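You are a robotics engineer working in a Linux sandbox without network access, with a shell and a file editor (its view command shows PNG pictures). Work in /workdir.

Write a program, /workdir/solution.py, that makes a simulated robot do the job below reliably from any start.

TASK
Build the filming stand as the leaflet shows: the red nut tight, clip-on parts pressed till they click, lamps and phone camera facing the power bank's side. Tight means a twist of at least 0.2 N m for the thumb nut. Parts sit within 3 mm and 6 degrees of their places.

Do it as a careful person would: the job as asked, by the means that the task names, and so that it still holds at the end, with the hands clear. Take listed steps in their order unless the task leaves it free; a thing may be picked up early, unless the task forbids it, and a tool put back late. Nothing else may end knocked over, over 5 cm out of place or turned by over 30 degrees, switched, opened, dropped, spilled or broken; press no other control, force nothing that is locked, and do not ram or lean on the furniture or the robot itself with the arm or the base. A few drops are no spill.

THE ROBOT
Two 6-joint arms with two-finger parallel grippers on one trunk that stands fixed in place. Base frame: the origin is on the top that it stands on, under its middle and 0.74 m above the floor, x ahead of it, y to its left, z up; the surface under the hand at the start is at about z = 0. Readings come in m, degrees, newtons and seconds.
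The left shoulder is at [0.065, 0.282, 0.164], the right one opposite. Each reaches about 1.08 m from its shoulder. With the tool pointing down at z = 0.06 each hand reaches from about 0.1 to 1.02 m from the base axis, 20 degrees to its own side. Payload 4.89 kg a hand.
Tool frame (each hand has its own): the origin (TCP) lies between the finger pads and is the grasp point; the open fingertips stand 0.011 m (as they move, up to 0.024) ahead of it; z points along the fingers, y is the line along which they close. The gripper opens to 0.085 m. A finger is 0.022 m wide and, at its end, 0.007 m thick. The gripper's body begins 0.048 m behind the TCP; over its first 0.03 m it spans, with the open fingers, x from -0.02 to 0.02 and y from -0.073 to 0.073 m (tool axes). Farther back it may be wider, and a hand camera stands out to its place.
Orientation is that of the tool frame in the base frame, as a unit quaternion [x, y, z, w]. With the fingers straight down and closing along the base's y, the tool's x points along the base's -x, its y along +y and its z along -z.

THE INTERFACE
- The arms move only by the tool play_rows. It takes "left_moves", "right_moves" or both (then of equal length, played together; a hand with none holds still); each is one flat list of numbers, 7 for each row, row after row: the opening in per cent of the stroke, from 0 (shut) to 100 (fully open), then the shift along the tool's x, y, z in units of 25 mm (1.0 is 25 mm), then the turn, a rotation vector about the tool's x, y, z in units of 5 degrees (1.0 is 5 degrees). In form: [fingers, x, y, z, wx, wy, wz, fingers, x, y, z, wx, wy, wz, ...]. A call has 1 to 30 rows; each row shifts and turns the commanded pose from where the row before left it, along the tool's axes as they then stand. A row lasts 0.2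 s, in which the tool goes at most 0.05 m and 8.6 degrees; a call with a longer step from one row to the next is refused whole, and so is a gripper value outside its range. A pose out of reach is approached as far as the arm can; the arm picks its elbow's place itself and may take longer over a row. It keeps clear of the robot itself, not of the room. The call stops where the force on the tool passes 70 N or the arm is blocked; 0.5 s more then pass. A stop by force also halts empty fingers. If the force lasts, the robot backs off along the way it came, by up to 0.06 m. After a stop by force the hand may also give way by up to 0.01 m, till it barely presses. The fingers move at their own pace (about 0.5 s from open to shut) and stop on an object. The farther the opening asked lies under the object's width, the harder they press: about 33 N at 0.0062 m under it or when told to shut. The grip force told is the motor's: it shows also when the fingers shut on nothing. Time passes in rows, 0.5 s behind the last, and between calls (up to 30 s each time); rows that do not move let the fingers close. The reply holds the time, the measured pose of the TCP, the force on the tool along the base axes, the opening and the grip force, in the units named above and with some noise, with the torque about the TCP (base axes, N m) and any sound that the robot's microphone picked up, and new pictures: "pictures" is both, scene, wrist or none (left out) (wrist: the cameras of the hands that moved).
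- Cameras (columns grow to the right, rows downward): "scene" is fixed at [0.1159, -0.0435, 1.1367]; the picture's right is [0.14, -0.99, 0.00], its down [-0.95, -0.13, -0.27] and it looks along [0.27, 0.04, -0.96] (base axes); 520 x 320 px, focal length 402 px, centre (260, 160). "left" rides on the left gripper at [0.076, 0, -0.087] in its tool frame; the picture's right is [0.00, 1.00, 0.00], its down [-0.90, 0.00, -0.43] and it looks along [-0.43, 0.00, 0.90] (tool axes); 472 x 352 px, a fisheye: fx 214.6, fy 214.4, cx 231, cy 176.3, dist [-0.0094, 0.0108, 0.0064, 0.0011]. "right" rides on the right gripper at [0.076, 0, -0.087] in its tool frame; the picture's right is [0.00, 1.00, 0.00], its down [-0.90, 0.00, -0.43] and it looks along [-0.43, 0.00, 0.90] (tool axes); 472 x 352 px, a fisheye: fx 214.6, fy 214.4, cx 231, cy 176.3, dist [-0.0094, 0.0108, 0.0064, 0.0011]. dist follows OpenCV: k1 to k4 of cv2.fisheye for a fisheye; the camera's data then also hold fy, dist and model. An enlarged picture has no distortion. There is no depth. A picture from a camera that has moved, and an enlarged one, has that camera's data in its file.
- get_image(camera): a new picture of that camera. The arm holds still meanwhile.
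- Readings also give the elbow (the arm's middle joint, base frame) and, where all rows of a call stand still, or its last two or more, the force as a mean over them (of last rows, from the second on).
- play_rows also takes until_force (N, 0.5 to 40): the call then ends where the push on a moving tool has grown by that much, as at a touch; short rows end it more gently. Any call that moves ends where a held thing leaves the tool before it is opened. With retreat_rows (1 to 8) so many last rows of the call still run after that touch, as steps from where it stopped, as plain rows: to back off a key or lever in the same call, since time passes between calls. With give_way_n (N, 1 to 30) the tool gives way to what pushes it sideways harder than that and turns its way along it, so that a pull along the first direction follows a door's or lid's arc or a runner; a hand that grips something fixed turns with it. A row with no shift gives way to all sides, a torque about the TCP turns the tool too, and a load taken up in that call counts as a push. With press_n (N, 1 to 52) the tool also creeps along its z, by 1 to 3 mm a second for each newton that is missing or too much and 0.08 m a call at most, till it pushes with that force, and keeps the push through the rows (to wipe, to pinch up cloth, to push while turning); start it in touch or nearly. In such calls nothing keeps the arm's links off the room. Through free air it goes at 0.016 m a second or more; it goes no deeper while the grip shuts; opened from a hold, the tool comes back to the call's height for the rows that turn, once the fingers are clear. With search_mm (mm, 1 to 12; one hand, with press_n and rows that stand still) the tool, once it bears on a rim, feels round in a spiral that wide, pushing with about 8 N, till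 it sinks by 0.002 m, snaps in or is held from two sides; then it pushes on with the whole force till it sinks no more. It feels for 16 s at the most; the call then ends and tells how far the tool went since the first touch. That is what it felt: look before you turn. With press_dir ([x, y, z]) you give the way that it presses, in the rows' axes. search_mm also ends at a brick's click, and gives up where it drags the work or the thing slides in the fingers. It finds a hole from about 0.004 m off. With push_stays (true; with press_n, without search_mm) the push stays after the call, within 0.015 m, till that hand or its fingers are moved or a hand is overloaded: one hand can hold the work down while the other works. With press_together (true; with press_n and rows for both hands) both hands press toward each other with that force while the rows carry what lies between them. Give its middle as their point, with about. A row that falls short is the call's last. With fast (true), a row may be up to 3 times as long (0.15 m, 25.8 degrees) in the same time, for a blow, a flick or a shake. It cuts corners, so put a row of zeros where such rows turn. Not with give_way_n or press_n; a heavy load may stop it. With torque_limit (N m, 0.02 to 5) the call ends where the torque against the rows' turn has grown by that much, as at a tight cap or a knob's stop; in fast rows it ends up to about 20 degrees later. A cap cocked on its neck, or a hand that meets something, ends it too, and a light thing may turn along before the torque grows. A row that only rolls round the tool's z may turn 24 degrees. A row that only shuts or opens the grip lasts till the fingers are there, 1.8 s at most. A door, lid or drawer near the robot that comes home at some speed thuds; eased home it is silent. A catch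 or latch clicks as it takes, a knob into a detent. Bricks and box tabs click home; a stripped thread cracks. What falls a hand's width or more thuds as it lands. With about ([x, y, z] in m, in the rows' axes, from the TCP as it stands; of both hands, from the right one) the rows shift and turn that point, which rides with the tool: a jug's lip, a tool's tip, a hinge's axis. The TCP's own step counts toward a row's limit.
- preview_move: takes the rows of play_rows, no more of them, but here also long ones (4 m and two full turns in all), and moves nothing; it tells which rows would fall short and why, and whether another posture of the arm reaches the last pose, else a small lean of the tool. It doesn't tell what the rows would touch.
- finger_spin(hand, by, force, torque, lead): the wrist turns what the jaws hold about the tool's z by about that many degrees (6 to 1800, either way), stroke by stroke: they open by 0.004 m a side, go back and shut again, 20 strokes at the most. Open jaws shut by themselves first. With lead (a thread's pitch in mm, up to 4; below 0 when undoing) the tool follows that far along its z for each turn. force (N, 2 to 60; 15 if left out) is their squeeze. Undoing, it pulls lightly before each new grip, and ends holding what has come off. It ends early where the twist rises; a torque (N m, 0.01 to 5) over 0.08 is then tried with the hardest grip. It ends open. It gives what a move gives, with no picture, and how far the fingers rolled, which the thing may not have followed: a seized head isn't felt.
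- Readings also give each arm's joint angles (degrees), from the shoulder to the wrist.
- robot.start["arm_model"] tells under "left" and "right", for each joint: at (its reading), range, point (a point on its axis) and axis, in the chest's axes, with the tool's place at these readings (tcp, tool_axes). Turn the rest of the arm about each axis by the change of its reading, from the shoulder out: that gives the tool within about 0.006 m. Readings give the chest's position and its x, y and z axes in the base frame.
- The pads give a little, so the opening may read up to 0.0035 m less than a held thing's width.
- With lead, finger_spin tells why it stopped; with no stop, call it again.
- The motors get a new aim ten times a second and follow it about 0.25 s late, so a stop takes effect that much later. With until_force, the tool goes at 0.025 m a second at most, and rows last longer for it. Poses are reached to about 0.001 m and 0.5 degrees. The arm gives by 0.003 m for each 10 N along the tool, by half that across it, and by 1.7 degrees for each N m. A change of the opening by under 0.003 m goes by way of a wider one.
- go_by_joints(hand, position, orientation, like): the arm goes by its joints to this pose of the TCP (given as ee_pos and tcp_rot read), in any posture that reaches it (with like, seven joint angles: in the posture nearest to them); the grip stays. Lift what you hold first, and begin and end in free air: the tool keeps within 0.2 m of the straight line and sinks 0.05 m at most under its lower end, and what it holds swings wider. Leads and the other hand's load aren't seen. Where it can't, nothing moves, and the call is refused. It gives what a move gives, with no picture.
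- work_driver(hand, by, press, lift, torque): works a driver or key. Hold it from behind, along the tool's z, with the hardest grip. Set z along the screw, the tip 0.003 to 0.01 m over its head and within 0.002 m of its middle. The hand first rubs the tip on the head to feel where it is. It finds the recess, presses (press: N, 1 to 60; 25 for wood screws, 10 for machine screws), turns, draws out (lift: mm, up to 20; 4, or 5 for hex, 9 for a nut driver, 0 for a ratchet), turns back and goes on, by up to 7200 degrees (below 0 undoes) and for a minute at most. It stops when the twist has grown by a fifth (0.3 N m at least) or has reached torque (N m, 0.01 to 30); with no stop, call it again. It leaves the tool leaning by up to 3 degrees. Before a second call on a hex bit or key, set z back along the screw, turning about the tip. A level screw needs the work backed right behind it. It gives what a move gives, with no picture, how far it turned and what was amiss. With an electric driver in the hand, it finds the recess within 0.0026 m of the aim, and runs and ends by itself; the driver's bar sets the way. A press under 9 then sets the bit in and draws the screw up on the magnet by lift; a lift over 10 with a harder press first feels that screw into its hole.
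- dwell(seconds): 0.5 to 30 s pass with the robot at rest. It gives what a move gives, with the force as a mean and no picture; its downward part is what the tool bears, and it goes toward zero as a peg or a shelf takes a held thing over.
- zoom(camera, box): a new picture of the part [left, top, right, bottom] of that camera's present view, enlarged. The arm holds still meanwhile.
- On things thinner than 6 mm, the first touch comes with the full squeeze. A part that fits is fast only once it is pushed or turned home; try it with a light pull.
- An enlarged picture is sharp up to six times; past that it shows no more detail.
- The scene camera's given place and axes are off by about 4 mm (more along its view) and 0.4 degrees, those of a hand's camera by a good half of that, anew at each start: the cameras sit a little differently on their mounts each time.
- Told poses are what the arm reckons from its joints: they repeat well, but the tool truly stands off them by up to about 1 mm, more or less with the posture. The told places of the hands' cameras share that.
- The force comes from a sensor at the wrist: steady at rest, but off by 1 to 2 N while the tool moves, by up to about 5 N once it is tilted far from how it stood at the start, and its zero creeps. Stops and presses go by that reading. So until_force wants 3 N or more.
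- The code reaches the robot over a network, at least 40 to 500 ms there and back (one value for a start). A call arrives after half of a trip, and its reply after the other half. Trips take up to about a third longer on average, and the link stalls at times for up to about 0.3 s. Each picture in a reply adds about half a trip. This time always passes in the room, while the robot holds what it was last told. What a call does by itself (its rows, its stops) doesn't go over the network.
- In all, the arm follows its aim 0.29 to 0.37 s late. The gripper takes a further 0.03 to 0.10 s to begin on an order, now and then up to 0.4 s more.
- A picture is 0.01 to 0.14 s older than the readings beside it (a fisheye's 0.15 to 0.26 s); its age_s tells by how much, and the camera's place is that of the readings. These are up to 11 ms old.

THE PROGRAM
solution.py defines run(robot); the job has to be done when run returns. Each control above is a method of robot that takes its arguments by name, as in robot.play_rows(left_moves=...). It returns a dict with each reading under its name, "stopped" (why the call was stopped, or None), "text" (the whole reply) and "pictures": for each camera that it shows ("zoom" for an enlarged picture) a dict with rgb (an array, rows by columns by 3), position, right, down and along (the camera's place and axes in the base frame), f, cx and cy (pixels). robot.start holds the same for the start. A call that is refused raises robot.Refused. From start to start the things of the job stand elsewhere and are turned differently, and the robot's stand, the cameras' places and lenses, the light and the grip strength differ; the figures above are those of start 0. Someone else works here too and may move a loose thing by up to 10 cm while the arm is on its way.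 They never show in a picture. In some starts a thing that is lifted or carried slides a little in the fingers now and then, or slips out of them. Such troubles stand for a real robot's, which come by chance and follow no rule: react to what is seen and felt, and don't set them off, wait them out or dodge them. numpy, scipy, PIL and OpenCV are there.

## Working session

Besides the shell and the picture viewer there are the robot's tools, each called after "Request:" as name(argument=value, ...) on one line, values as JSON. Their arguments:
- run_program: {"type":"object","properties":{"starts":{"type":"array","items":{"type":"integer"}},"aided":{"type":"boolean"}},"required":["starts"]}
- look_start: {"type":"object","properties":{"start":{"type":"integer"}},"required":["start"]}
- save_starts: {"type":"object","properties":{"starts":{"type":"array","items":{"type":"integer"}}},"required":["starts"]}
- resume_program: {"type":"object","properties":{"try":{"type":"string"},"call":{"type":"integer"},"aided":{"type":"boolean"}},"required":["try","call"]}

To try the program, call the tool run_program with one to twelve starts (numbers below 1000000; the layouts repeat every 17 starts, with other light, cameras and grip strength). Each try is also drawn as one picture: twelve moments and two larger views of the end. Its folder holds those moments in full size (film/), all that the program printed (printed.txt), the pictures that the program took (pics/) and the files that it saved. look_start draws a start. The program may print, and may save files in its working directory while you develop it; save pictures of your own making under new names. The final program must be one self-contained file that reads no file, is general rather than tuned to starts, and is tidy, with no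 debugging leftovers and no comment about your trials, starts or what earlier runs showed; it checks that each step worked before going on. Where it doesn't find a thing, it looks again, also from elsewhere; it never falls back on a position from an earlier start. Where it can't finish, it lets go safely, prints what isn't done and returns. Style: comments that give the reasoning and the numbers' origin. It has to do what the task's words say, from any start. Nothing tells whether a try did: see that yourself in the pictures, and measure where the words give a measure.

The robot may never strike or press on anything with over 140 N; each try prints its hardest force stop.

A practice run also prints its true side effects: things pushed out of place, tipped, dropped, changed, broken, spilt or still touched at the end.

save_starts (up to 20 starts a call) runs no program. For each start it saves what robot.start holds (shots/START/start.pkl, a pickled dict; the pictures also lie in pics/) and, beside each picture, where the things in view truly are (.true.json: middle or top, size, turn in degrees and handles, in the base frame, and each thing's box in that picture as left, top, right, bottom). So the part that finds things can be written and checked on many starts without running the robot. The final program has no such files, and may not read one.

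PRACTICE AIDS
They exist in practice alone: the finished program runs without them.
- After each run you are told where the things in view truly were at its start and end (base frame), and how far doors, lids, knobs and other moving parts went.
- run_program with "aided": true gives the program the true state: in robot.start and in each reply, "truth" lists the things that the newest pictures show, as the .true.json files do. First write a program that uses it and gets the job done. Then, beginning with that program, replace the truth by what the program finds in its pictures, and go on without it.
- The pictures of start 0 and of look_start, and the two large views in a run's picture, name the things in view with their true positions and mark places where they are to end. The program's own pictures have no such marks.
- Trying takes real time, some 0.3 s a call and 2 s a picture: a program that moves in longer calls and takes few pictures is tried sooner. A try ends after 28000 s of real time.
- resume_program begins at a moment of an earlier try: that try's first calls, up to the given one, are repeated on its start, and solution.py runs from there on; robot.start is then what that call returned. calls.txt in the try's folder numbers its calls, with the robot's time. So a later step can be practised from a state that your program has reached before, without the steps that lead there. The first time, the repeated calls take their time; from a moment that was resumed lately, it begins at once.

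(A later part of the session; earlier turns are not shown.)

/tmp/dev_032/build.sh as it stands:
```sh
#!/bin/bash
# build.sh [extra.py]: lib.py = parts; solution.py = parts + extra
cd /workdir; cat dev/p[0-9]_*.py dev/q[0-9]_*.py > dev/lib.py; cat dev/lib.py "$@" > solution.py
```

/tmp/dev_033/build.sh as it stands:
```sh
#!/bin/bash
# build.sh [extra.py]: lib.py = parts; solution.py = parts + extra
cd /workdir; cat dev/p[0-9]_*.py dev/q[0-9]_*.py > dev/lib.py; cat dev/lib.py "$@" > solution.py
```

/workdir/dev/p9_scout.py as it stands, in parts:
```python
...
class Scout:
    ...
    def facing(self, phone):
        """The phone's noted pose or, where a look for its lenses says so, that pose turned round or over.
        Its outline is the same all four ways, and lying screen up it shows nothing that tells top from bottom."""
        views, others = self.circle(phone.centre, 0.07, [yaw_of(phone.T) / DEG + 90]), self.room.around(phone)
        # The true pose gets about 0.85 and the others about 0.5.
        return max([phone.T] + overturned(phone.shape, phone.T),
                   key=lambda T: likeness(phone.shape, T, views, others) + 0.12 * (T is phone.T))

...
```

Request:
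run_program(starts=[125,126,127,129], aided=true)

```text
start 125: the program ran to its end; ended at 1229 s after 611 calls; force stops 0; side effects: none; picture: runs/034_start125/film.png
truly, at the start (base frame, m): cast foot middle [0.301, -0.086, 0.02], turned -85.0 degrees; power bank middle [0.127, -0.05, 0.011], turned 161.0 degrees; cross bar middle [0.44, -0.165, 0.022], turned -89.0 degrees; purple phone middle [0.375, 0.304, 0.043], turned -93.0 degrees; blue filter middle [0.317, 0.35, 0.044], turned -93.0 degrees; orange filter middle [0.313, 0.268, 0.044], turned -93.0 degrees; square column middle [0.48, 0.303, 0.064], turned 177.0 degrees; thumb nut middle [0.261, -0.28, 0.006], turned -140.0 degrees; phone cradle middle [0.121, 0.122, 0.016], turned -8.0 degrees; video lamp middle [0.181, -0.38, 0.033], turned 136.0 degrees; video lamp middle [0.298, -0.355, 0.033], turned 78.0 degrees; microphone middle [0.131, -0.185, 0.038], turned -58.0 degrees; foam windshield middle [0.14, -0.132, 0.02], turned 84.0 degrees; leaflet middle [0.632, 0.053, 0.133], turned -91.0 degrees; bar rest middle [0.44, -0.165, 0.006], turned -89.0 degrees; slotted block middle [0.343, 0.271, 0.014], turned -93.0 degrees
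truly, at the end (base frame, m): cast foot middle [0.301, -0.086, 0.02], turned -85.0 degrees; power bank middle [0.127, -0.05, 0.011], turned 161.0 degrees; cross bar middle [0.318, -0.085, 0.136], turned -85.0 degrees; purple phone middle [0.301, -0.088, 0.182], turned -85.0 degrees; blue filter middle [0.521, 0.448, 0.002], turned -45.0 degrees; orange filter middle [0.313, 0.269, 0.044], turned -93.0 degrees; square column middle [0.331, -0.084, 0.08], turned 95.0 degrees; thumb nut middle [0.331, -0.084, 0.14], turned -107.0 degrees; phone cradle middle [0.301, -0.087, 0.15], turned -85.0 degrees; video lamp middle [0.181, -0.38, 0.033], turned 136.0 degrees; video lamp middle [0.298, -0.355, 0.033], turned 78.0 degrees; microphone middle [0.131, -0.185, 0.038], turned -58.0 degrees; foam windshield middle [0.14, -0.132, 0.02], turned 84.0 degrees
Trying again: the phone's lenses aren't at its top on the power bank's side.
Not done: the power bank isn't mounted; the microphone isn't mounted; the left lamp isn't mounted; the right lamp isn't mounted; the windshield isn't mounted; the blue filter isn't mounted; the orange filter isn't mounted.
VERDICT ['power bank 144.5mm yaw 66 tilt 0', 'microphone 249.1mm yaw 0 tilt 0', 'left lamp 414.1mm yaw 163 tilt 0', 'right lamp 202.1mm yaw 163 tilt 0', 'windshield 271.1mm yaw 0 tilt 0', 'blue filter 505.1mm yaw 40 tilt 90', 'orange filter 496.6mm yaw -8 tilt 0']

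start 126: the program ran to its end; ended at 1166 s after 622 calls; force stops 0; side effects: none; picture: runs/034_start126/film.png
truly, at the start (base frame, m): cast foot middle [0.219, -0.051, 0.02], turned 163.0 degrees; power bank middle [0.287, 0.246, 0.011], turned 76.0 degrees; cross bar middle [0.486, -0.085, 0.022], turned -90.0 degrees; purple phone middle [0.432, 0.258, 0.043], turned -90.0 degrees; blue filter middle [0.372, 0.301, 0.044], turned -90.0 degrees; orange filter middle [0.372, 0.219, 0.044], turned -90.0 degrees; square column middle [0.59, 0.105, 0.064], turned -48.0 degrees; thumb nut middle [0.372, -0.256, 0.006], turned -18.0 degrees; phone cradle middle [0.086, 0.205, 0.016], turned -131.0 degrees; video lamp middle [0.275, -0.45, 0.033], turned -31.0 degrees; video lamp middle [0.258, -0.225, 0.033], turned 43.0 degrees; microphone middle [0.371, -0.074, 0.038], turned 30.0 degrees; foam windshield middle [0.381, -0.157, 0.02], turned 148.0 degrees; leaflet middle [0.666, -0.159, 0.133], turned -97.0 degrees; bar rest middle [0.486, -0.085, 0.006], turned -90.0 degrees; slotted block middle [0.402, 0.223, 0.014], turned -90.0 degrees
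truly, at the end (base frame, m): cast foot middle [0.219, -0.051, 0.02], turned 163.0 degrees; power bank middle [0.287, 0.246, 0.011], turned 76.0 degrees; cross bar middle [0.214, -0.067, 0.136], turned 164.0 degrees; purple phone middle [0.22, -0.05, 0.182], turned 164.0 degrees; blue filter middle [0.557, 0.295, 0.002], turned -56.0 degrees; orange filter middle [0.371, 0.219, 0.044], turned -90.0 degrees; square column middle [0.21, -0.08, 0.08], turned -107.0 degrees; thumb nut middle [0.21, -0.08, 0.14], turned 15.0 degrees; phone cradle middle [0.219, -0.05, 0.15], turned 164.0 degrees; video lamp middle [0.275, -0.45, 0.033], turned -31.0 degrees; video lamp middle [0.258, -0.225, 0.033], turned 43.0 degrees; microphone middle [0.371, -0.074, 0.038], turned 30.0 degrees; foam windshield middle [0.381, -0.157, 0.02], turned 148.0 degrees
Trying again: the phone's lenses aren't at its top on the power bank's side.
Not done: the power bank isn't mounted; the microphone isn't mounted; the left lamp isn't mounted; the right lamp isn't mounted; the windshield isn't mounted; the blue filter isn't mounted; the orange filter isn't mounted.
VERDICT ['power bank 269.3mm yaw -87 tilt 0', 'microphone 256.2mm yaw 0 tilt 0', 'left lamp 197.3mm yaw -120 tilt 0', 'right lamp 286.3mm yaw -120 tilt 0', 'windshield 309.1mm yaw 0 tilt 0', 'blue filter 480.1mm yaw -39 tilt 90', 'orange filter 385.5mm yaw -73 tilt 0']

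start 127: the program ran to its end; ended at 1030 s after 527 calls; force stops 0; side effects: none; picture: runs/034_start127/film.png
truly, at the start (base frame, m): cast foot middle [0.35, 0.049, 0.02], turned -81.0 degrees; power bank middle [0.122, 0.09, 0.011], turned -151.0 degrees; cross bar middle [0.506, -0.01, 0.022], turned -91.0 degrees; purple phone middle [0.443, 0.402, 0.043], turned -72.0 degrees; blue filter middle [0.373, 0.424, 0.044], turned -72.0 degrees; orange filter middle [0.398, 0.346, 0.044], turned -72.0 degrees; square column middle [0.488, 0.262, 0.074], turned 106.0 degrees; thumb nut middle [0.366, -0.376, 0.006], turned -26.0 degrees; phone cradle middle [0.27, 0.364, 0.016], turned 147.0 degrees; video lamp middle [0.299, -0.326, 0.033], turned -141.0 degrees; video lamp middle [0.512, -0.306, 0.033], turned 8.0 degrees; microphone middle [0.391, -0.163, 0.038], turned -1.0 degrees; foam windshield middle [0.232, -0.105, 0.02], turned 99.0 degrees; slotted block middle [0.425, 0.359, 0.014], turned -72.0 degrees; leaflet middle [0.688, 0.112, 0.133], turned -85.0 degrees; bar rest middle [0.506, -0.01, 0.006], turned -91.0 degrees
truly, at the end (base frame, m): cast foot middle [0.349, 0.049, 0.02], turned -81.0 degrees; power bank middle [0.122, 0.09, 0.011], turned -151.0 degrees; cross bar middle [0.365, 0.052, 0.136], turned -81.0 degrees; purple phone middle [0.349, 0.05, 0.182], turned -81.0 degrees; blue filter middle [0.588, 0.465, 0.002], turned -46.0 degrees; orange filter middle [0.398, 0.346, 0.044], turned -72.0 degrees; square column middle [0.379, 0.054, 0.08], turned 99.0 degrees; thumb nut middle [0.379, 0.054, 0.14], turned -15.0 degrees; phone cradle middle [0.348, 0.049, 0.15], turned 99.0 degrees; video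 lamp middle [0.299, -0.326, 0.033], turned -141.0 degrees; video lamp middle [0.512, -0.306, 0.033], turned 8.0 degrees; microphone middle [0.391, -0.163, 0.038], turned -1.0 degrees; foam windshield middle [0.232, -0.105, 0.02], turned 99.0 degrees; slotted block middle [0.425, 0.359, 0.014], turned -72.0 degrees
Trying again: the blue filter slipped out of the fingers.
Trying again: the blue filter slipped out of the fingers.
Trying again: the phone's lenses aren't at its top on the power bank's side.
Not done: the power bank isn't mounted; the microphone isn't mounted; the left lamp isn't mounted; the right lamp isn't mounted; the windshield isn't mounted; the blue filter isn't mounted; the orange filter isn't mounted.
VERDICT ['power bank 197.7mm yaw -70 tilt 0', 'microphone 206.5mm yaw 0 tilt 0', 'left lamp 517.4mm yaw -60 tilt 0', 'right lamp 301.3mm yaw -60 tilt 0', 'windshield 262.9mm yaw 0 tilt 0', 'blue filter 430.7mm yaw 35 tilt 90', 'orange filter 440.9mm yaw 9 tilt 0']

start 129: the program ran to its end; ended at 1137 s after 613 calls; force stops 0; side effects: none; picture: runs/034_start129/film.png
truly, at the start (base frame, m): cast foot middle [0.223, -0.002, 0.02], turned -39.0 degrees; power bank middle [0.275, 0.489, 0.011], turned 52.0 degrees; cross bar middle [0.479, 0.016, 0.022], turned -87.0 degrees; purple phone middle [0.438, 0.366, 0.043], turned -94.0 degrees; blue filter middle [0.381, 0.413, 0.044], turned -94.0 degrees; orange filter middle [0.375, 0.331, 0.044], turned -94.0 degrees; square column middle [0.384, 0.056, 0.064], turned -47.0 degrees; thumb nut middle [0.466, -0.221, 0.006], turned 13.0 degrees; phone cradle middle [0.172, 0.307, 0.016], turned 2.0 degrees; video lamp middle [0.172, -0.199, 0.033], turned 106.0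 degrees; video lamp middle [0.303, -0.229, 0.033], turned 52.0 degrees; foam windshield middle [0.458, -0.307, 0.02], turned 101.0 degrees; leaflet middle [0.678, -0.014, 0.133], turned -78.0 degrees; slotted block middle [0.405, 0.333, 0.014], turned -94.0 degrees; bar rest middle [0.479, 0.016, 0.006], turned -87.0 degrees
truly, at the end (base frame, m): cast foot middle [0.223, -0.002, 0.02], turned -39.0 degrees; power bank middle [0.275, 0.489, 0.011], turned 52.0 degrees; cross bar middle [0.233, 0.01, 0.136], turned -39.0 degrees; purple phone middle [0.222, -0.002, 0.182], turned -39.0 degrees; blue filter middle [0.28, 0.207, 0.002], turned 150.0 degrees; orange filter middle [0.375, 0.331, 0.044], turned -94.0 degrees; square column middle [0.242, 0.021, 0.08], turned -39.0 degrees; thumb nut middle [0.242, 0.021, 0.14], turned 35.0 degrees; phone cradle middle [0.222, -0.003, 0.15], turned -39.0 degrees; video lamp middle [0.172, -0.199, 0.033], turned 106.0 degrees; video lamp middle [0.303, -0.229, 0.033], turned 52.0 degrees; microphone middle [0.125, -0.33, 0.038], turned -82.0 degrees; foam windshield middle [0.458, -0.307, 0.02], turned 101.0 degrees
Trying again: the phone's lenses aren't at its top on the power bank's side.
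Not done: the power bank isn't mounted; the microphone isn't mounted; the left lamp isn't mounted; the right lamp isn't mounted; the windshield isn't mounted; the blue filter isn't mounted; the orange filter isn't mounted.
VERDICT ['power bank 524.6mm yaw -89 tilt 0', 'microphone 378.9mm yaw 0 tilt 0', 'left lamp 316.7mm yaw 145 tilt 0', 'right lamp 211.0mm yaw 91 tilt 0', 'windshield 384.6mm yaw 0 tilt 0', 'blue filter 269.6mm yaw 9 tilt 90', 'orange filter 434.6mm yaw -55 tilt 0']
```

```bash
cd /workdir; for s in 125 126 127 129; do echo "--- $s"; grep -E "SHOVE|facing|lenses|until_force.: (3.5|10)\} .* w0.0|handed|slipped|picked (phone|blue)" runs/034_start$s/log.txt | cut -c1-170 | tr '\n' '|' | sed 's/|  facing/ /g' | tr '|' '\n'; done | head -90
```

```text
--- 125
  picked blue filter left tilt 0/0 firm #52 w2.9 F[0.4, -0.0, 0.2]
   #99 t196 l {'until_force': 3.5} p[612.0, 396.8, 23.9] F[-0.2, 0.0, 1.0] M[0.0, -0.01, 0.01] w0.0 stopped in row 4: touch 
   #100 t200 l {'until_force': 10} p[577.2, 431.5, 24.1] F[0.7, -0.2, 0.2] M[0.01, 0.17, 0.0] w0.0  
SHOVED [0.585, 0.423, 0.002] noted [0.55, 0.458, 0.001] found [0.58, 0.508, 0.002]
   #137 t288 l {'until_force': 3.5} p[615.4, 543.4, 24.2] F[0.4, 0.0, 0.4] M[0.0, 0.07, 0.02] w0.0 stopped in row 4: touch 
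   #138 t293 l {'until_force': 10} p[552.5, 481.0, 24.2] F[0.4, 0.7, 0.5] M[-0.1, 0.07, 0.0] w0.0  
SHOVED [0.58, 0.508, 0.002] noted [0.517, 0.446, 0.001] found [0.521, 0.448, 0.002]
  picked phone left tilt 180/0 pinch #438 w7.9 F[0.2, 0.4, -0.7]
  picked phone right tilt 0/78 firm #460 w7.9 F[3.4, 1.2, 0.8]
  handed True 465  0.48 1  0.53 1  0.93 1  0.53 1
!! Trying again: the phone's lenses aren't at its top on the power bank's side.
  picked phone left tilt 180/0 pinch #536 w7.9 F[-0.3, -0.5, 0.7]
  picked phone right tilt 0/77 firm #558 w7.9 F[2.5, 1.2, -0.6]
  handed True 563  0.95 1  0.52 1  0.47 1  0.52 1
--- 126
  picked blue filter left tilt 0/0 firm #52 w2.7 F[1.5, 0.4, 0.2]
   #101 t179 l {'until_force': 3.5} p[634.9, 198.6, 23.8] F[0.4, -0.2, 1.2] M[0.06, 0.03, 0.01] w0.0 stopped in row 5: touch 
   #102 t183 l {'until_force': 10} p[600.2, 233.4, 23.7] F[1.2, -0.4, 0.7] M[0.01, 0.17, -0.01] w0.0  
SHOVED [0.593, 0.24, 0.002] noted [0.559, 0.274, 0.0] found [0.58, 0.264, 0.003]
   #139 t269 l {'until_force': 3.5} p[612.6, 231.8, 24.0] F[0.9, 0.3, 1.1] M[0.0, 0.07, 0.0] w0.0 stopped in row 7: touch 
   #140 t272 l {'until_force': 10} p[577.8, 266.8, 24.0] F[0.6, 0.2, 0.0] M[-0.06, 0.07, -0.01] w0.0  
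SHOVED [0.58, 0.264, 0.003] noted [0.545, 0.299, 0.0] found [0.557, 0.295, 0.003]
  picked phone left tilt 180/1 pinch #442 w8.0 F[0.5, 0.1, 0.3]
  picked phone right tilt 0/79 firm #466 w8.0 F[1.0, -1.2, 3.4]
  handed True 471  0.48 1  0.53 1  0.95 1  0.53 1
!! Trying again: the phone's lenses aren't at its top on the power bank's side.
  picked phone left tilt 180/0 pinch #532 w8.0 F[0.1, 0.2, 1.0]
  picked phone right tilt 0/80 firm #559 w8.0 F[-4.5, -10.9, 4.4]
  handed True 564  0.93 1  0.51 1  0.46 1  0.52 1
--- 127
  picked blue filter left tilt 0/0 firm #52 w2.9 F[1.2, 0.7, 0.4]
   #61 t102 l {'until_force': 10} p[559.4, 439.6, 148.6] F[0.2, 0.0, -0.2] M[0.04, 0.01, -0.01] w0.0 stopped in row 10: the held thing left the tool ['thud']
!! Trying again: the blue filter slipped out of the fingers.
  picked blue filter left tilt 90/0 pinch #102 w46.0 F[-0.1, -0.2, 3.3]
SHOVE FAILED 12 tries at the blue filter failed
!! Trying again: the blue filter slipped out of the fingers.
  picked phone left tilt 180/0 pinch #353 w7.9 F[0.3, 0.1, 0.6]
  picked phone right tilt 0/78 firm #379 w7.9 F[0.0, -2.1, 2.4]
  handed True 384  0.48 1  0.54 1  0.95 1  0.54 1
!! Trying again: the phone's lenses aren't at its top on the power bank's side.
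  picked phone left tilt 180/0 pinch #444 w7.9 F[-0.4, 0.2, 0.5]
  picked phone right tilt 0/78 firm #466 w7.9 F[-0.3, -2.1, 2.1]
  handed True 471  0.93 1  0.54 1  0.47 1  0.54 1
--- 129
  picked blue filter left tilt 0/0 firm #52 w2.8 F[-0.5, 0.7, 0.7]
   #99 t179 l {'until_force': 3.5} p[238.5, 159.3, 24.0] F[-0.5, 0.8, 1.2] M[-0.12, -0.08, 0.01] w0.0 stopped in row 3: touch 
   #100 t182 l {'until_force': 10} p[276.2, 159.8, 24.0] F[1.1, 0.3, 1.0] M[-0.04, 0.13, -0.01] w0.0 stopped in row 10: touch 
SHOVED [0.28, 0.159, 0.034] noted [0.318, 0.16, 0.033] found [0.316, 0.191, 0.001]
   #139 t271 r {'until_force': 3.5} p[359.7, 179.4, 24.2] F[-0.1, -0.6, 0.8] M[0.07, 0.0, -0.01] w0.0 stopped in row 2: touch 
   #140 t274 r {'until_force': 10} p[311.6, 192.0, 24.6] F[0.1, -0.6, -0.3] M[0.09, 0.01, 0.0] w0.0  
SHOVED [0.316, 0.191, 0.001] noted [0.267, 0.204, 0.001] found [0.28, 0.207, 0.001]
  picked phone left tilt 180/0 pinch #441 w8.0 F[-0.1, 1.0, 0.9]
  picked phone right tilt 0/80 firm #465 w8.0 F[0.1, -2.8, 0.4]
  handed True 470  0.47 1  0.52 1  0.95 1  0.52 1
!! Trying again: the phone's lenses aren't at its top on the power bank's side.
  picked phone left tilt 180/0 pinch #537 w8.0 F[-0.8, 0.8, 1.2]
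  picked phone right tilt 0/77 firm #558 w8.0 F[-0.7, -2.4, 0.5]
  handed True 562  0.94 1  0.52 1  0.47 1  0.52 1
```

```bash
cd /workdir; export OMP_NUM_THREADS=1 OPENBLAS_NUM_THREADS=1; sed -i 's/# The true pose gets about 0.85 and the others about 0.5./# Either of the two tints, the purple and the glass, makes up about half of the likeness./' dev/p9_scout.py; dev/build.sh; python3 /tmp/unused.py; awk 'length>120' solution.py; grep -n -i -E "#.*\b(trial|runs?|starts?|layout|debug|todo|earlier)\b" solution.py | cut -c1-160; grep -n -E "open\(|pickle|truth|import " solution.py; sed -n 1,45p solution.py; wc -l solution.py; timeout 100 python3 dev/flow.py 5 | cut -c1-300; cp solution.py /tmp/sol_035.py; rm -rf /tmp/dev_035; cp -r dev /tmp/dev_035
```

```text
2672 lines; >130: 0 >140: 0 max 120
718:# How things stand at the start, where that isn't simply upright on the table. The block's
2527:                if most > TIGHT or k > 8 and most < 0.05:  # the latter: the nut still runs free
14:import collections
15:import functools
16:import itertools
17:import re
19:import cv2
20:import numpy as np
21:from scipy.spatial import ConvexHull
22:from scipy.spatial.distance import cdist
23:from scipy.spatial.transform import Rotation
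"""Build the filming stand as its leaflet shows it.

The parts are modelled from boxes and discs. They are found by their colours and
outlines in the pictures, and placed exactly by fitting the models' edges to
close-ups by the hands' cameras. The same models keep the arms clear of the room.

Each part is then taken, looked at in the hand and over its seat, let in by feel,
and seen in its place before the next one is begun; the catches are counted by ear.
A part that was moved or has slipped out is looked for again. One that can't be
mounted as it lies is stood up or passed to the other hand first.

Lengths are in m and angles in radians, unless a comment says otherwise.
"""
import collections
import functools
import itertools
import re

import cv2
import numpy as np
from scipy.spatial import ConvexHull
from scipy.spatial.distance import cdist
from scipy.spatial.transform import Rotation

MM = 0.001
DEG = np.pi / 180
HANDS = ("left", "right")


class Trouble(Exception):
    """A step did not work out; the text says what was seen or felt."""


class NoWay(Trouble):
    """No clear way was found."""


class Hopeless(Trouble):
    """All that could be tried has been."""


# ----------------------------------------------------------------------------
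# Poses: 4 x 4 matrices
# ----------------------------------------------------------------------------

2671 solution.py
5 14s calls 358 power :l44 column:l36 nut:r27 DOWN bar:r56 nut:r27 cradle:l20 microp:r16 left l:l54 right :l54 windsh:r32 blue f:l3 orange:l3 phone:l8
```

Request:
run_program(starts=[140,141,142,143,144,145,146,147,148,149])

```text
start 140: the program ran to its end; ended at 1415 s after 787 calls; force stops 0; side effects: none; picture: runs/035_start140/film.png
truly, at the start (base frame, m): cast foot middle [0.332, -0.026, 0.02], turned -126.0 degrees; power bank middle [0.246, 0.202, 0.011], turned -135.0 degrees; cross bar middle [0.55, 0.123, 0.016], turned -89.0 degrees; purple phone middle [0.447, 0.367, 0.043], turned -82.0 degrees; blue filter middle [0.382, 0.402, 0.044], turned -82.0 degrees; orange filter middle [0.393, 0.321, 0.044], turned -82.0 degrees; square column middle [0.26, 0.308, 0.064], turned -108.0 degrees; thumb nut middle [0.171, 0.087, 0.006], turned 142.0 degrees; phone cradle middle [0.183, 0.475, 0.016], turned -55.0 degrees; video lamp middle [0.145, -0.043, 0.033], turned 84.0 degrees; video lamp middle [0.312, -0.226, 0.033], turned -15.0 degrees; microphone middle [0.409, -0.223, 0.038], turned 103.0 degrees; foam windshield middle [0.545, -0.238, 0.02], turned -2.0 degrees; bar rest middle [0.49, -0.007, 0.006], turned -90.0 degrees; slotted block middle [0.422, 0.329, 0.014], turned -82.0 degrees; leaflet middle [0.714, 0.033, 0.133], turned -88.0 degrees
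truly, at the end (base frame, m): cast foot middle [0.332, -0.026, 0.02], turned -126.0 degrees; power bank middle [0.303, -0.004, 0.027], turned -126.0 degrees; cross bar middle [0.345, -0.035, 0.136], turned -126.0 degrees; purple phone middle [0.332, -0.025, 0.182], turned -126.0 degrees; blue filter middle [0.406, 0.071, 0.184], turned -126.0 degrees; orange filter middle [0.264, -0.126, 0.184], turned -126.0 degrees; square column middle [0.357, -0.043, 0.08], turned -126.0 degrees; thumb nut middle [0.357, -0.043, 0.14], turned 125.0 degrees; phone cradle middle [0.332, -0.025, 0.15], turned 54.0 degrees; video lamp middle [0.273, -0.133, 0.167], turned -126.0 degrees; video lamp middle [0.416, 0.065, 0.167], turned -126.0 degrees; microphone middle [0.322, -0.092, 0.172], turned 104.0 degrees; foam windshield middle [0.322, -0.092, 0.205], turned 11.0 degrees
The stand is built.

start 141: the program did not end by itself; ended at 31 s after 40 calls; force stops 0; side effects: none; picture: runs/035_start141/film.png
truly, at the start (base frame, m): cast foot middle [0.349, 0.03, 0.02], turned -99.0 degrees; power bank middle [0.301, 0.171, 0.011], turned -178.0 degrees; cross bar middle [0.503, -0.117, 0.022], turned -100.0 degrees; purple phone middle [0.453, 0.332, 0.043], turned -89.0 degrees; blue filter middle [0.393, 0.374, 0.044], turned -89.0 degrees; orange filter middle [0.394, 0.292, 0.044], turned -89.0 degrees; square column middle [0.545, 0.317, 0.064], turned -172.0 degrees; thumb nut middle [0.329, -0.111, 0.006], turned 137.0 degrees; phone cradle middle [0.322, 0.26, 0.016], turned 102.0 degrees; video lamp middle [0.316, -0.301, 0.033], turned -157.0 degrees; video lamp middle [0.218, -0.415, 0.033], turned -66.0 degrees; microphone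 middle [0.41, -0.258, 0.038], turned -112.0 degrees; foam windshield middle [0.367, -0.197, 0.02], turned 121.0 degrees; bar rest middle [0.503, -0.117, 0.006], turned -100.0 degrees; leaflet middle [0.684, 0.019, 0.133], turned -93.0 degrees; slotted block middle [0.424, 0.296, 0.014], turned -89.0 degrees
truly, at the end (base frame, m): cast foot middle [0.349, 0.03, 0.02], turned -99.0 degrees; power bank middle [0.301, 0.171, 0.011], turned -178.0 degrees; cross bar middle [0.503, -0.117, 0.022], turned -100.0 degrees; purple phone middle [0.453, 0.332, 0.043], turned -89.0 degrees; blue filter middle [0.393, 0.374, 0.044], turned -89.0 degrees; orange filter middle [0.394, 0.292, 0.044], turned -89.0 degrees; square column middle [0.545, 0.317, 0.064], turned -172.0 degrees; thumb nut middle [0.329, -0.111, 0.006], turned 137.0 degrees; phone cradle middle [0.322, 0.26, 0.016], turned 102.0 degrees; video lamp middle [0.316, -0.301, 0.033], turned -157.0 degrees; video lamp middle [0.218, -0.415, 0.033], turned -66.0 degrees; microphone middle [0.41, -0.258, 0.038], turned -112.0 degrees; foam windshield middle [0.367, -0.197, 0.02], turned 121.0 degrees; slotted block middle [0.424, 0.296, 0.014], turned -89.0 degrees; bar rest middle [0.503, -0.117, 0.006], turned -100.0 degrees

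start 142: the program ran to its end; ended at 1489 s after 750 calls; force stops 0; side effects: none; picture: runs/035_start142/film.png
truly, at the start (base frame, m): cast foot middle [0.301, -0.086, 0.02], turned -85.0 degrees; power bank middle [0.127, -0.05, 0.011], turned 161.0 degrees; cross bar middle [0.44, -0.165, 0.022], turned -89.0 degrees; purple phone middle [0.375, 0.304, 0.043], turned -93.0 degrees; blue filter middle [0.317, 0.35, 0.044], turned -93.0 degrees; orange filter middle [0.313, 0.268, 0.044], turned -93.0 degrees; square column middle [0.48, 0.303, 0.064], turned 177.0 degrees; thumb nut middle [0.261, -0.28, 0.006], turned -140.0 degrees; phone cradle middle [0.121, 0.122, 0.016], turned -8.0 degrees; video lamp middle [0.181, -0.38, 0.033], turned 136.0 degrees; video lamp middle [0.298, -0.355, 0.033], turned 78.0 degrees; microphone middle [0.131, -0.185, 0.038], turned -58.0 degrees; foam windshield middle [0.14, -0.132, 0.02], turned 84.0 degrees; leaflet middle [0.632, 0.053, 0.133], turned -91.0 degrees; slotted block middle [0.343, 0.271, 0.014], turned -93.0 degrees; bar rest middle [0.44, -0.165, 0.006], turned -89.0 degrees
truly, at the end (base frame, m): cast foot middle [0.301, -0.086, 0.02], turned -85.0 degrees; power bank middle [0.265, -0.09, 0.027], turned 96.0 degrees; cross bar middle [0.317, -0.085, 0.136], turned -85.0 degrees; purple phone middle [0.301, -0.086, 0.182], turned -85.0 degrees; blue filter middle [0.294, 0.036, 0.184], turned -85.0 degrees; orange filter middle [0.314, -0.207, 0.184], turned -85.0 degrees; square column middle [0.331, -0.084, 0.08], turned 95.0 degrees; thumb nut middle [0.331, -0.084, 0.14], turned -106.0 degrees; phone cradle middle [0.301, -0.086, 0.15], turned -85.0 degrees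; video lamp middle [0.327, -0.206, 0.167], turned -85.0 degrees; video lamp middle [0.306, 0.037, 0.167], turned -85.0 degrees; microphone middle [0.338, -0.143, 0.172], turned -59.0 degrees; foam windshield middle [0.337, -0.143, 0.205], turned 70.0 degrees
The stand is built.

start 143: the program ran to its end; ended at 1441 s after 783 calls; force stops 0; side effects: none; picture: runs/035_start143/film.png
truly, at the start (base frame, m): cast foot middle [0.219, -0.051, 0.02], turned 163.0 degrees; power bank middle [0.287, 0.246, 0.011], turned 76.0 degrees; cross bar middle [0.486, -0.085, 0.022], turned -90.0 degrees; purple phone middle [0.432, 0.258, 0.043], turned -90.0 degrees; blue filter middle [0.372, 0.301, 0.044], turned -90.0 degrees; orange filter middle [0.372, 0.219, 0.044], turned -90.0 degrees; square column middle [0.59, 0.105, 0.064], turned -48.0 degrees; thumb nut middle [0.372, -0.256, 0.006], turned -18.0 degrees; phone cradle middle [0.086, 0.205, 0.016], turned -131.0 degrees; video lamp middle [0.275, -0.45, 0.033], turned -31.0 degrees; video lamp middle [0.258, -0.225, 0.033], turned 43.0 degrees; microphone middle [0.371, -0.074, 0.038], turned 30.0 degrees; foam windshield middle [0.381, -0.157, 0.02], turned 148.0 degrees; slotted block middle [0.402, 0.223, 0.014], turned -90.0 degrees; leaflet middle [0.666, -0.159, 0.133], turned -97.0 degrees; bar rest middle [0.486, -0.085, 0.006], turned -90.0 degrees
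truly, at the end (base frame, m): cast foot middle [0.219, -0.051, 0.02], turned 164.0 degrees; power bank middle [0.229, -0.017, 0.027], turned -16.0 degrees; cross bar middle [0.214, -0.067, 0.136], turned 164.0 degrees; purple phone middle [0.22, -0.051, 0.182], turned 164.0 degrees; blue filter middle [0.335, -0.088, 0.184], turned 164.0 degrees; orange filter middle [0.101, -0.02, 0.184], turned 163.0 degrees; square column middle [0.21, -0.08, 0.08], turned -106.0 degrees; thumb nut middle [0.21, -0.08, 0.14], turned 7.0 degrees; phone cradle middle [0.219, -0.05, 0.15], turned 164.0 degrees; video lamp middle [0.332, -0.099, 0.167], turned 164.0 degrees; video lamp middle [0.097, -0.032, 0.167], turned 163.0 degrees; microphone middle [0.153, -0.064, 0.172], turned 32.0 degrees; foam windshield middle [0.153, -0.064, 0.205], turned 163.0 degrees
Trying again: the fingers met something on the way to the power bank.
The stand is built.

start 144: the program ran to its end; ended at 1406 s after 772 calls; force stops 0; side effects: none; picture: runs/035_start144/film.png
truly, at the start (base frame, m): cast foot middle [0.35, 0.049, 0.02], turned -81.0 degrees; power bank middle [0.122, 0.09, 0.011], turned -151.0 degrees; cross bar middle [0.506, -0.01, 0.022], turned -91.0 degrees; purple phone middle [0.443, 0.402, 0.043], turned -72.0 degrees; blue filter middle [0.373, 0.424, 0.044], turned -72.0 degrees; orange filter middle [0.398, 0.346, 0.044], turned -72.0 degrees; square column middle [0.488, 0.262, 0.074], turned 106.0 degrees; thumb nut middle [0.366, -0.376, 0.006], turned -26.0 degrees; phone cradle middle [0.27, 0.364, 0.016], turned 147.0 degrees; video lamp middle [0.299, -0.326, 0.033], turned -141.0 degrees; video lamp middle [0.512,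 -0.306, 0.033], turned 8.0 degrees; microphone middle [0.391, -0.163, 0.038], turned -1.0 degrees; foam windshield middle [0.232, -0.105, 0.02], turned 99.0 degrees; slotted block middle [0.425, 0.359, 0.014], turned -72.0 degrees; bar rest middle [0.506, -0.01, 0.006], turned -91.0 degrees; leaflet middle [0.688, 0.112, 0.133], turned -85.0 degrees
truly, at the end (base frame, m): cast foot middle [0.35, 0.049, 0.02], turned -81.0 degrees; power bank middle [0.314, 0.044, 0.027], turned -82.0 degrees; cross bar middle [0.365, 0.052, 0.136], turned -82.0 degrees; purple phone middle [0.348, 0.05, 0.182], turned -82.0 degrees; blue filter middle [0.336, 0.171, 0.184], turned -82.0 degrees; orange filter middle [0.368, -0.071, 0.184], turned -83.0 degrees; square column middle [0.379, 0.054, 0.08], turned 99.0 degrees; phone cradle middle [0.348, 0.05, 0.15], turned 98.0 degrees; video lamp middle [0.348, 0.173, 0.167], turned -83.0 degrees; video lamp middle [0.38, -0.069, 0.167], turned -82.0 degrees; microphone middle [0.388, -0.005, 0.172], turned -1.0 degrees; foam windshield middle [0.388, -0.005, 0.205], turned 84.0 degrees
The stand is built.

start 145: the program ran to its end; ended at 1340 s after 775 calls; force stops 0; side effects: none; picture: runs/035_start145/film.png
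truly, at the start (base frame, m): cast foot middle [0.327, -0.038, 0.02], turned -154.0 degrees; power bank middle [0.632, 0.239, 0.011], turned -155.0 degrees; cross bar middle [0.493, -0.062, 0.022], turned -95.0 degrees; purple phone middle [0.437, 0.261, 0.043], turned -90.0 degrees; blue filter middle [0.377, 0.304, 0.044], turned -90.0 degrees; orange filter middle [0.377, 0.222, 0.044], turned -90.0 degrees; square column middle [0.188, 0.244, 0.064], turned -77.0 degrees; thumb nut middle [0.275, -0.284, 0.006], turned -179.0 degrees; phone cradle middle [0.201, 0.39, 0.016], turned 98.0 degrees; video lamp middle [0.352, -0.198, 0.033], turned 162.0 degrees; video lamp middle [0.507, -0.336, 0.033], turned -42.0 degrees; microphone middle [0.403, -0.34, 0.038], turned 2.0 degrees; foam windshield middle [0.168, -0.011, 0.02], turned -4.0 degrees; leaflet middle [0.678, -0.116, 0.133], turned -86.0 degrees; bar rest middle [0.493, -0.062, 0.006], turned -95.0 degrees; slotted block middle [0.407, 0.226, 0.014], turned -90.0 degrees
truly, at the end (base frame, m): cast foot middle [0.327, -0.039, 0.02], turned -155.0 degrees; power bank middle [0.311, -0.006, 0.027], turned -155.0 degrees; cross bar middle [0.334, -0.053, 0.136], turned -155.0 degrees; purple phone middle [0.325, -0.038, 0.182], turned -154.0 degrees; blue filter middle [0.438, 0.01, 0.184], turned -155.0 degrees; orange filter middle [0.218, -0.092, 0.184], turned -155.0 degrees; square column middle [0.339, -0.066, 0.08], turned -155.0 degrees; thumb nut middle [0.339, -0.066, 0.14], turned -112.0 degrees; phone cradle middle [0.326, -0.037, 0.15], turned -155.0 degrees; video lamp middle [0.223, -0.104, 0.167], turned -155.0 degrees; video lamp middle [0.444, 0.0, 0.167], turned -155.0 degrees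; microphone middle [0.286, -0.092, 0.172], turned 24.0 degrees; foam windshield middle [0.286, -0.092, 0.205], turned -45.0 degrees
The stand is built.

start 146: the program crashed; ended at 2302 s after 1039 calls; force stops 0; side effects: none; picture: runs/035_start146/film.png
truly, at the start (base frame, m): cast foot middle [0.223, -0.002, 0.02], turned -39.0 degrees; power bank middle [0.275, 0.489, 0.011], turned 52.0 degrees; cross bar middle [0.479, 0.016, 0.022], turned -87.0 degrees; purple phone middle [0.438, 0.366, 0.043], turned -94.0 degrees; blue filter middle [0.381, 0.413, 0.044], turned -94.0 degrees; orange filter middle [0.375, 0.331, 0.044], turned -94.0 degrees; square column middle [0.384, 0.056, 0.064], turned -47.0 degrees; thumb nut middle [0.466, -0.221, 0.006], turned 13.0 degrees; phone cradle middle [0.172, 0.307, 0.016], turned 2.0 degrees; video lamp middle [0.172, -0.199, 0.033], turned 106.0 degrees; video lamp middle [0.303, -0.229, 0.033], turned 52.0 degrees; foam windshield middle [0.458, -0.307, 0.02], turned 101.0 degrees; leaflet middle [0.678, -0.014, 0.133], turned -78.0 degrees; slotted block middle [0.405, 0.333, 0.014], turned -94.0 degrees; bar rest middle [0.479, 0.016, 0.006], turned -87.0 degrees
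truly, at the end (base frame, m): cast foot middle [0.238, 0.011, 0.02], turned -43.0 degrees; power bank middle [0.213, -0.015, 0.027], turned -44.0 degrees; cross bar middle [0.241, -0.023, 0.037], turned -57.0 degrees; purple phone middle [0.438, 0.366, 0.043], turned -94.0 degrees; blue filter middle [0.381, 0.413, 0.044], turned -94.0 degrees; orange filter middle [0.375, 0.331, 0.044], turned -94.0 degrees; square column middle [0.258, 0.033, 0.08], turned -43.0 degrees; thumb nut middle [0.466, -0.221, 0.006], turned 13.0 degrees; phone cradle middle [0.172, 0.307, 0.016], turned 2.0 degrees; video lamp middle [0.172, -0.199, 0.033], turned 106.0 degrees; video lamp middle [0.303, -0.229, 0.033], turned 52.0 degrees; microphone middle [0.125, -0.33, 0.038], turned -82.0 degrees; foam windshield middle [0.458, -0.307, 0.02], turned 101.0 degrees; bar rest middle [0.479, 0.016, 0.006], turned -87.0 degrees; slotted block middle [0.405, 0.333, 0.014], turned -94.0 degrees; leaflet middle [0.678, -0.014, 0.133], turned -78.0 degrees
Trying again: the bar slid, and hangs by 37 mm between the fingers.
Trying again: the bar slipped out of the fingers.
Trying again: the bar stopped +11 mm from its seat.
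Trying again: the bar slipped out of the fingers.
Trying again: the bar had to be pushed to where a hand can get at it.
Trying again: the bar had to be pushed to where a hand can get at it.
Trying again: the bar had to be pushed to where a hand can get at it.
Trying again: the bar had to be pushed to where a hand can get at it.
Trying again: the bar had to be pushed to where a hand can get at it.
Trying again: the bar had to be pushed to where a hand can get at it.
Trying again: the bar had to be pushed to where a hand can get at it.
Traceback (most recent call last):
  File "solution.py", line 2046, in shoves
    start = next(T for T in behind if shape_gap(gripper(0)[0], T, points, within=0.004) > 0.003)
StopIteration

The above exception was the direct cause of the following exception:

Traceback (most recent call last):
  File "solution.py", line 2667, in run
    task()
    ~~~~^^
  File "solution.py", line 2652, in build
    self.mount(self.things[name])
    ~~~~~~~~~~^^^^^^^^^^^^^^^^^^^
  File "solution.py", line 2626, in mount
    self.persist(thing, action)
    ~~~~~~~~~~~~^^^^^^^^^^^^^^^
  File "solution.py", line 2603, in persist
    if action():
       ~~~~~~^^
  File "solution.py", line 2618, in action
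    arm = self.holder() or self.take(thing)
                           ~~~~~~~~~^^^^^^^
  File "solution.py", line 2216, in take
    self.shove(thing)
    ~~~~~~~~~~^^^^^^^
  File "solution.py", line 2221, in shove
    ways = collections.deque(itertools.islice(shoves(self.room, thing), 8))
RuntimeError: generator raised StopIteration

start 147: the program ran to its end; ended at 1341 s after 746 calls; force stops 0; side effects: none; picture: runs/035_start147/film.png
truly, at the start (base frame, m): cast foot middle [0.294, -0.017, 0.02], turned 1.0 degrees; power bank middle [0.117, 0.285, 0.011], turned 43.0 degrees; cross bar middle [0.543, -0.213, 0.018], turned -90.0 degrees; purple phone middle [0.526, 0.177, 0.043], turned -104.0 degrees; blue filter middle [0.478, 0.233, 0.044], turned -104.0 degrees; orange filter middle [0.458, 0.154, 0.044], turned -104.0 degrees; square column middle [0.363, 0.088, 0.064], turned 88.0 degrees; thumb nut middle [0.367, -0.135, 0.006], turned 59.0 degrees; phone cradle middle [0.25, 0.121, 0.016], turned -140.0 degrees; video lamp middle [0.375, -0.198, 0.033], turned -16.0 degrees; video lamp middle [0.101, -0.258, 0.033], turned -29.0 degrees; microphone middle [0.232, -0.362, 0.038], turned 44.0 degrees; foam windshield middle [0.404, -0.361, 0.02], turned 24.0 degrees; slotted block middle [0.488, 0.15, 0.014], turned -104.0 degrees; leaflet middle [0.696, -0.111, 0.133], turned -89.0 degrees; bar rest middle [0.496, -0.101, 0.006], turned -91.0 degrees
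truly, at the end (base frame, m): cast foot middle [0.294, -0.017, 0.02], turned 1.0 degrees; power bank middle [0.295, -0.053, 0.027], turned 0.0 degrees; cross bar middle [0.293, -0.001, 0.136], turned -1.0 degrees; purple phone middle [0.293, -0.018, 0.182], turned -1.0 degrees; blue filter middle [0.171, -0.013, 0.184], turned 179.0 degrees; orange filter middle [0.415, -0.016, 0.184], turned 179.0 degrees; square column middle [0.293, 0.013, 0.08], turned 91.0 degrees; thumb nut middle [0.293, 0.013, 0.14], turned 52.0 degrees; phone cradle middle [0.293, -0.018, 0.15], turned 179.0 degrees; video lamp middle [0.171, -0.001, 0.167], turned -1.0 degrees; video lamp middle [0.415, -0.004, 0.167], turned -1.0 degrees; microphone middle [0.353, 0.013, 0.172], turned 70.0 degrees; foam windshield middle [0.353, 0.013, 0.205], turned 80.0 degrees
The stand is built.

start 148: the program ran to its end; ended at 1440 s after 781 calls; force stops 0; side effects: none; picture: runs/035_start148/film.png
truly, at the start (base frame, m): cast foot middle [0.221, 0.056, 0.02], turned -174.0 degrees; power bank middle [0.184, 0.256, 0.011], turned 11.0 degrees; cross bar middle [0.505, -0.032, 0.02], turned -84.0 degrees; purple phone middle [0.396, 0.32, 0.043], turned -89.0 degrees; blue filter middle [0.335, 0.362, 0.044], turned -89.0 degrees; orange filter middle [0.336, 0.28, 0.044], turned -89.0 degrees; square column middle [0.161, 0.346, 0.064], turned -147.0 degrees; thumb nut middle [0.092, -0.06, 0.006], turned -56.0 degrees; phone cradle middle [0.382, 0.098, 0.016], turned 164.0 degrees; video lamp middle [0.493, -0.438, 0.033], turned 82.0 degrees; video lamp middle [0.193, -0.27, 0.033], turned 48.0 degrees; microphone middle [0.313, -0.235, 0.038], turned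 -151.0 degrees; foam windshield middle [0.158, -0.129, 0.02], turned 13.0 degrees; leaflet middle [0.669, -0.019, 0.133], turned -92.0 degrees; slotted block middle [0.366, 0.285, 0.014], turned -89.0 degrees; bar rest middle [0.462, -0.046, 0.006], turned -87.0 degrees
truly, at the end (base frame, m): cast foot middle [0.221, 0.056, 0.02], turned -174.0 degrees; power bank middle [0.216, 0.091, 0.027], turned 6.0 degrees; cross bar middle [0.223, 0.04, 0.136], turned -174.0 degrees; purple phone middle [0.221, 0.057, 0.182], turned -174.0 degrees; blue filter middle [0.343, 0.066, 0.184], turned -174.0 degrees; orange filter middle [0.1, 0.041, 0.184], turned -174.0 degrees; square column middle [0.224, 0.026, 0.08], turned -174.0 degrees; thumb nut middle [0.224, 0.026, 0.14], turned -83.0 degrees; phone cradle middle [0.221, 0.057, 0.15], turned -174.0 degrees; video lamp middle [0.344, 0.054, 0.167], turned -174.0 degrees; video lamp middle [0.101, 0.029, 0.167], turned -174.0 degrees; microphone middle [0.164, 0.019, 0.172], turned -88.0 degrees; foam windshield middle [0.164, 0.019, 0.205], turned -7.0 degrees
Trying again: the bar is no longer where it was.
The stand is built.

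start 149: the program ran to its end; ended at 1660 s after 817 calls; force stops 0; side effects: none; picture: runs/035_start149/film.png
truly, at the start (base frame, m): cast foot middle [0.151, 0.159, 0.02], turned 76.0 degrees; power bank middle [0.549, 0.224, 0.011], turned 140.0 degrees; cross bar middle [0.534, -0.095, 0.022], turned -95.0 degrees; purple phone middle [0.365, 0.198, 0.043], turned -97.0 degrees; blue filter middle [0.31, 0.248, 0.044], turned -97.0 degrees; orange filter middle [0.301, 0.166, 0.044], turned -97.0 degrees; square column middle [0.431, 0.383, 0.064], turned 100.0 degrees; thumb nut middle [0.389, 0.008, 0.006], turned 91.0 degrees; phone cradle middle [0.358, -0.063, 0.016], turned -20.0 degrees; video lamp middle [0.4, -0.319, 0.033], turned 11.0 degrees; video lamp middle [0.253, -0.089, 0.033], turned 71.0 degrees; microphone middle [0.449, -0.217, 0.038], turned -159.0 degrees; foam windshield middle [0.263, -0.167, 0.02], turned 72.0 degrees; leaflet middle [0.707, -0.051, 0.133], turned -89.0 degrees; bar rest middle [0.501, -0.081, 0.006], turned -87.0 degrees; slotted block middle [0.331, 0.167, 0.014], turned -97.0 degrees
truly, at the end (base frame, m): cast foot middle [0.151, 0.159, 0.02], turned 76.0 degrees; power bank middle [0.186, 0.15, 0.027], turned 76.0 degrees; cross bar middle [0.136, 0.164, 0.136], turned 76.0 degrees; purple phone middle [0.152, 0.161, 0.182], turned 76.0 degrees; blue filter middle [0.12, 0.042, 0.184], turned -104.0 degrees; orange filter middle [0.177, 0.279, 0.184], turned -103.0 degrees; square column middle [0.122, 0.167, 0.08], turned 77.0 degrees; thumb nut middle [0.122, 0.167, 0.14], turned 80.0 degrees; phone cradle middle [0.152, 0.16, 0.15], turned 76.0 degrees; video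 lamp middle [0.108, 0.045, 0.167], turned 76.0 degrees; video lamp middle [0.166, 0.282, 0.167], turned 77.0 degrees; microphone middle [0.135, 0.226, 0.172], turned -83.0 degrees; foam windshield middle [0.135, 0.226, 0.205], turned 126.0 degrees; slotted block middle [0.331, 0.167, 0.014], turned -97.0 degrees
Trying again: the bar slipped out of the fingers.
The stand is built.
```

View /workdir/runs/035_start146/film.png

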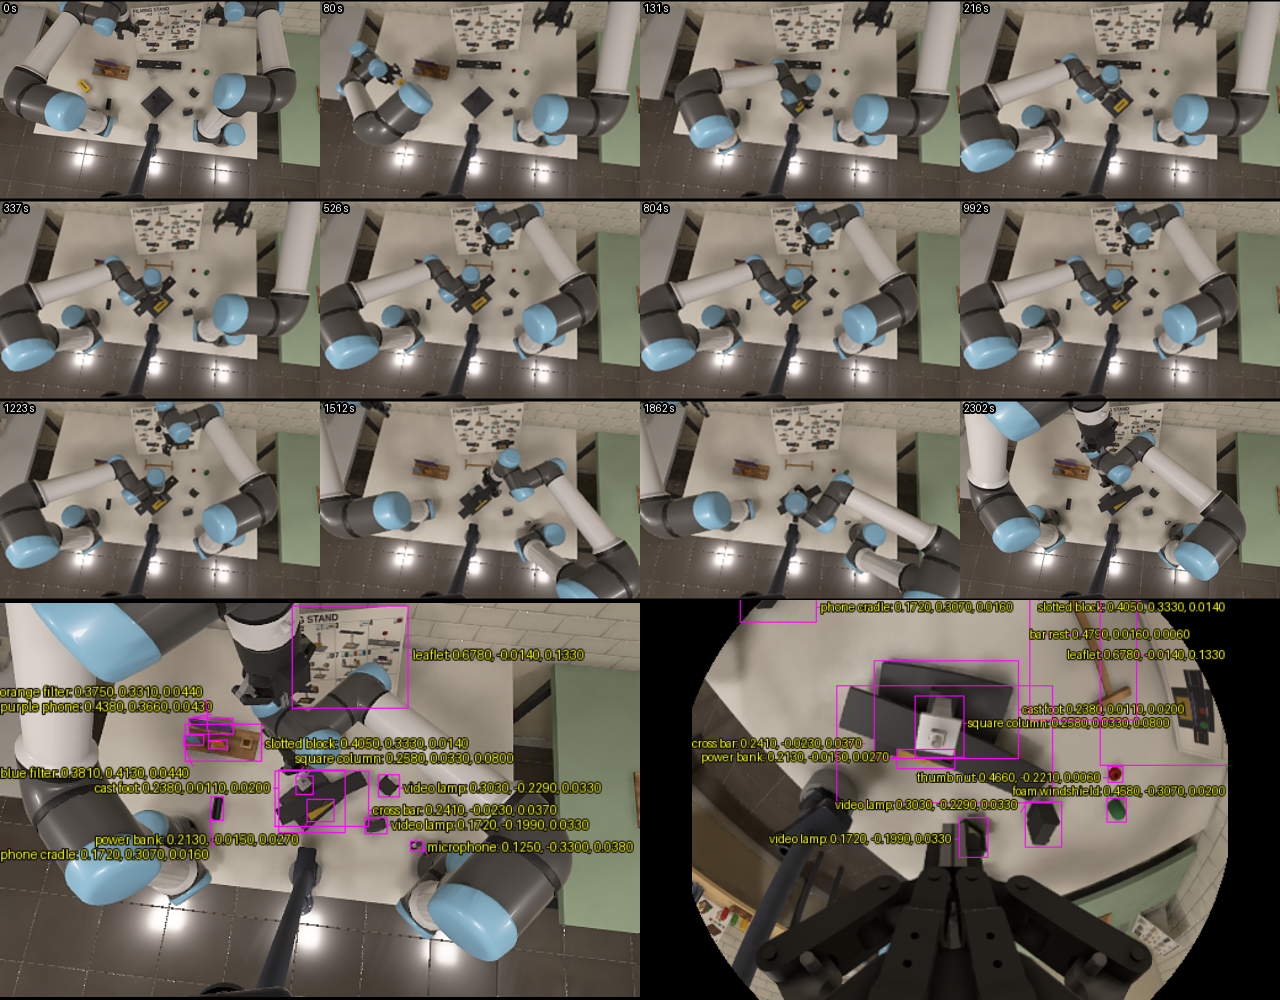

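```bash
cd /workdir; cat dev/grid.py | head -20; P=runs/035_start146/pics; python3 dev/grid.py /tmp/g.png 6 0.47 0.6 $(for n in 175 182 183 200 201 202 203 215 216 217 218 234 238 244 249 253 258 306 307 322 323 324 325 330; do echo $P/${n}_zoom.png; done); cat /tmp/m.txt
```

```text
import sys
from PIL import Image, ImageDraw
import numpy as np
def grid(fs,c,out,s=1,gamma=1):
    ims=[Image.open(f).convert('RGB') if isinstance(f,str) else Image.fromarray(f) for f in fs]
    w=max(i.width for i in ims);h=max(i.height for i in ims)
    G=Image.new('RGB',(w*c,h*((len(ims)+c-1)//c)))
    for i,im in enumerate(ims):
        if gamma!=1: im=Image.fromarray((255*(np.asarray(im)/255.)**gamma).astype('uint8'))
        if isinstance(fs[i],str): ImageDraw.Draw(im).text((2,2),fs[i].split('/')[-1],fill=(255,255,0))
        G.paste(im,(i%c*w,i//c*h))
    if s!=1: G=G.resize((int(G.width*s),int(G.height*s)),Image.LANCZOS)
    G.save(out)
if __name__=='__main__':
    grid(sys.argv[5:],int(sys.argv[2]),sys.argv[1],float(sys.argv[3]),float(sys.argv[4]))
```

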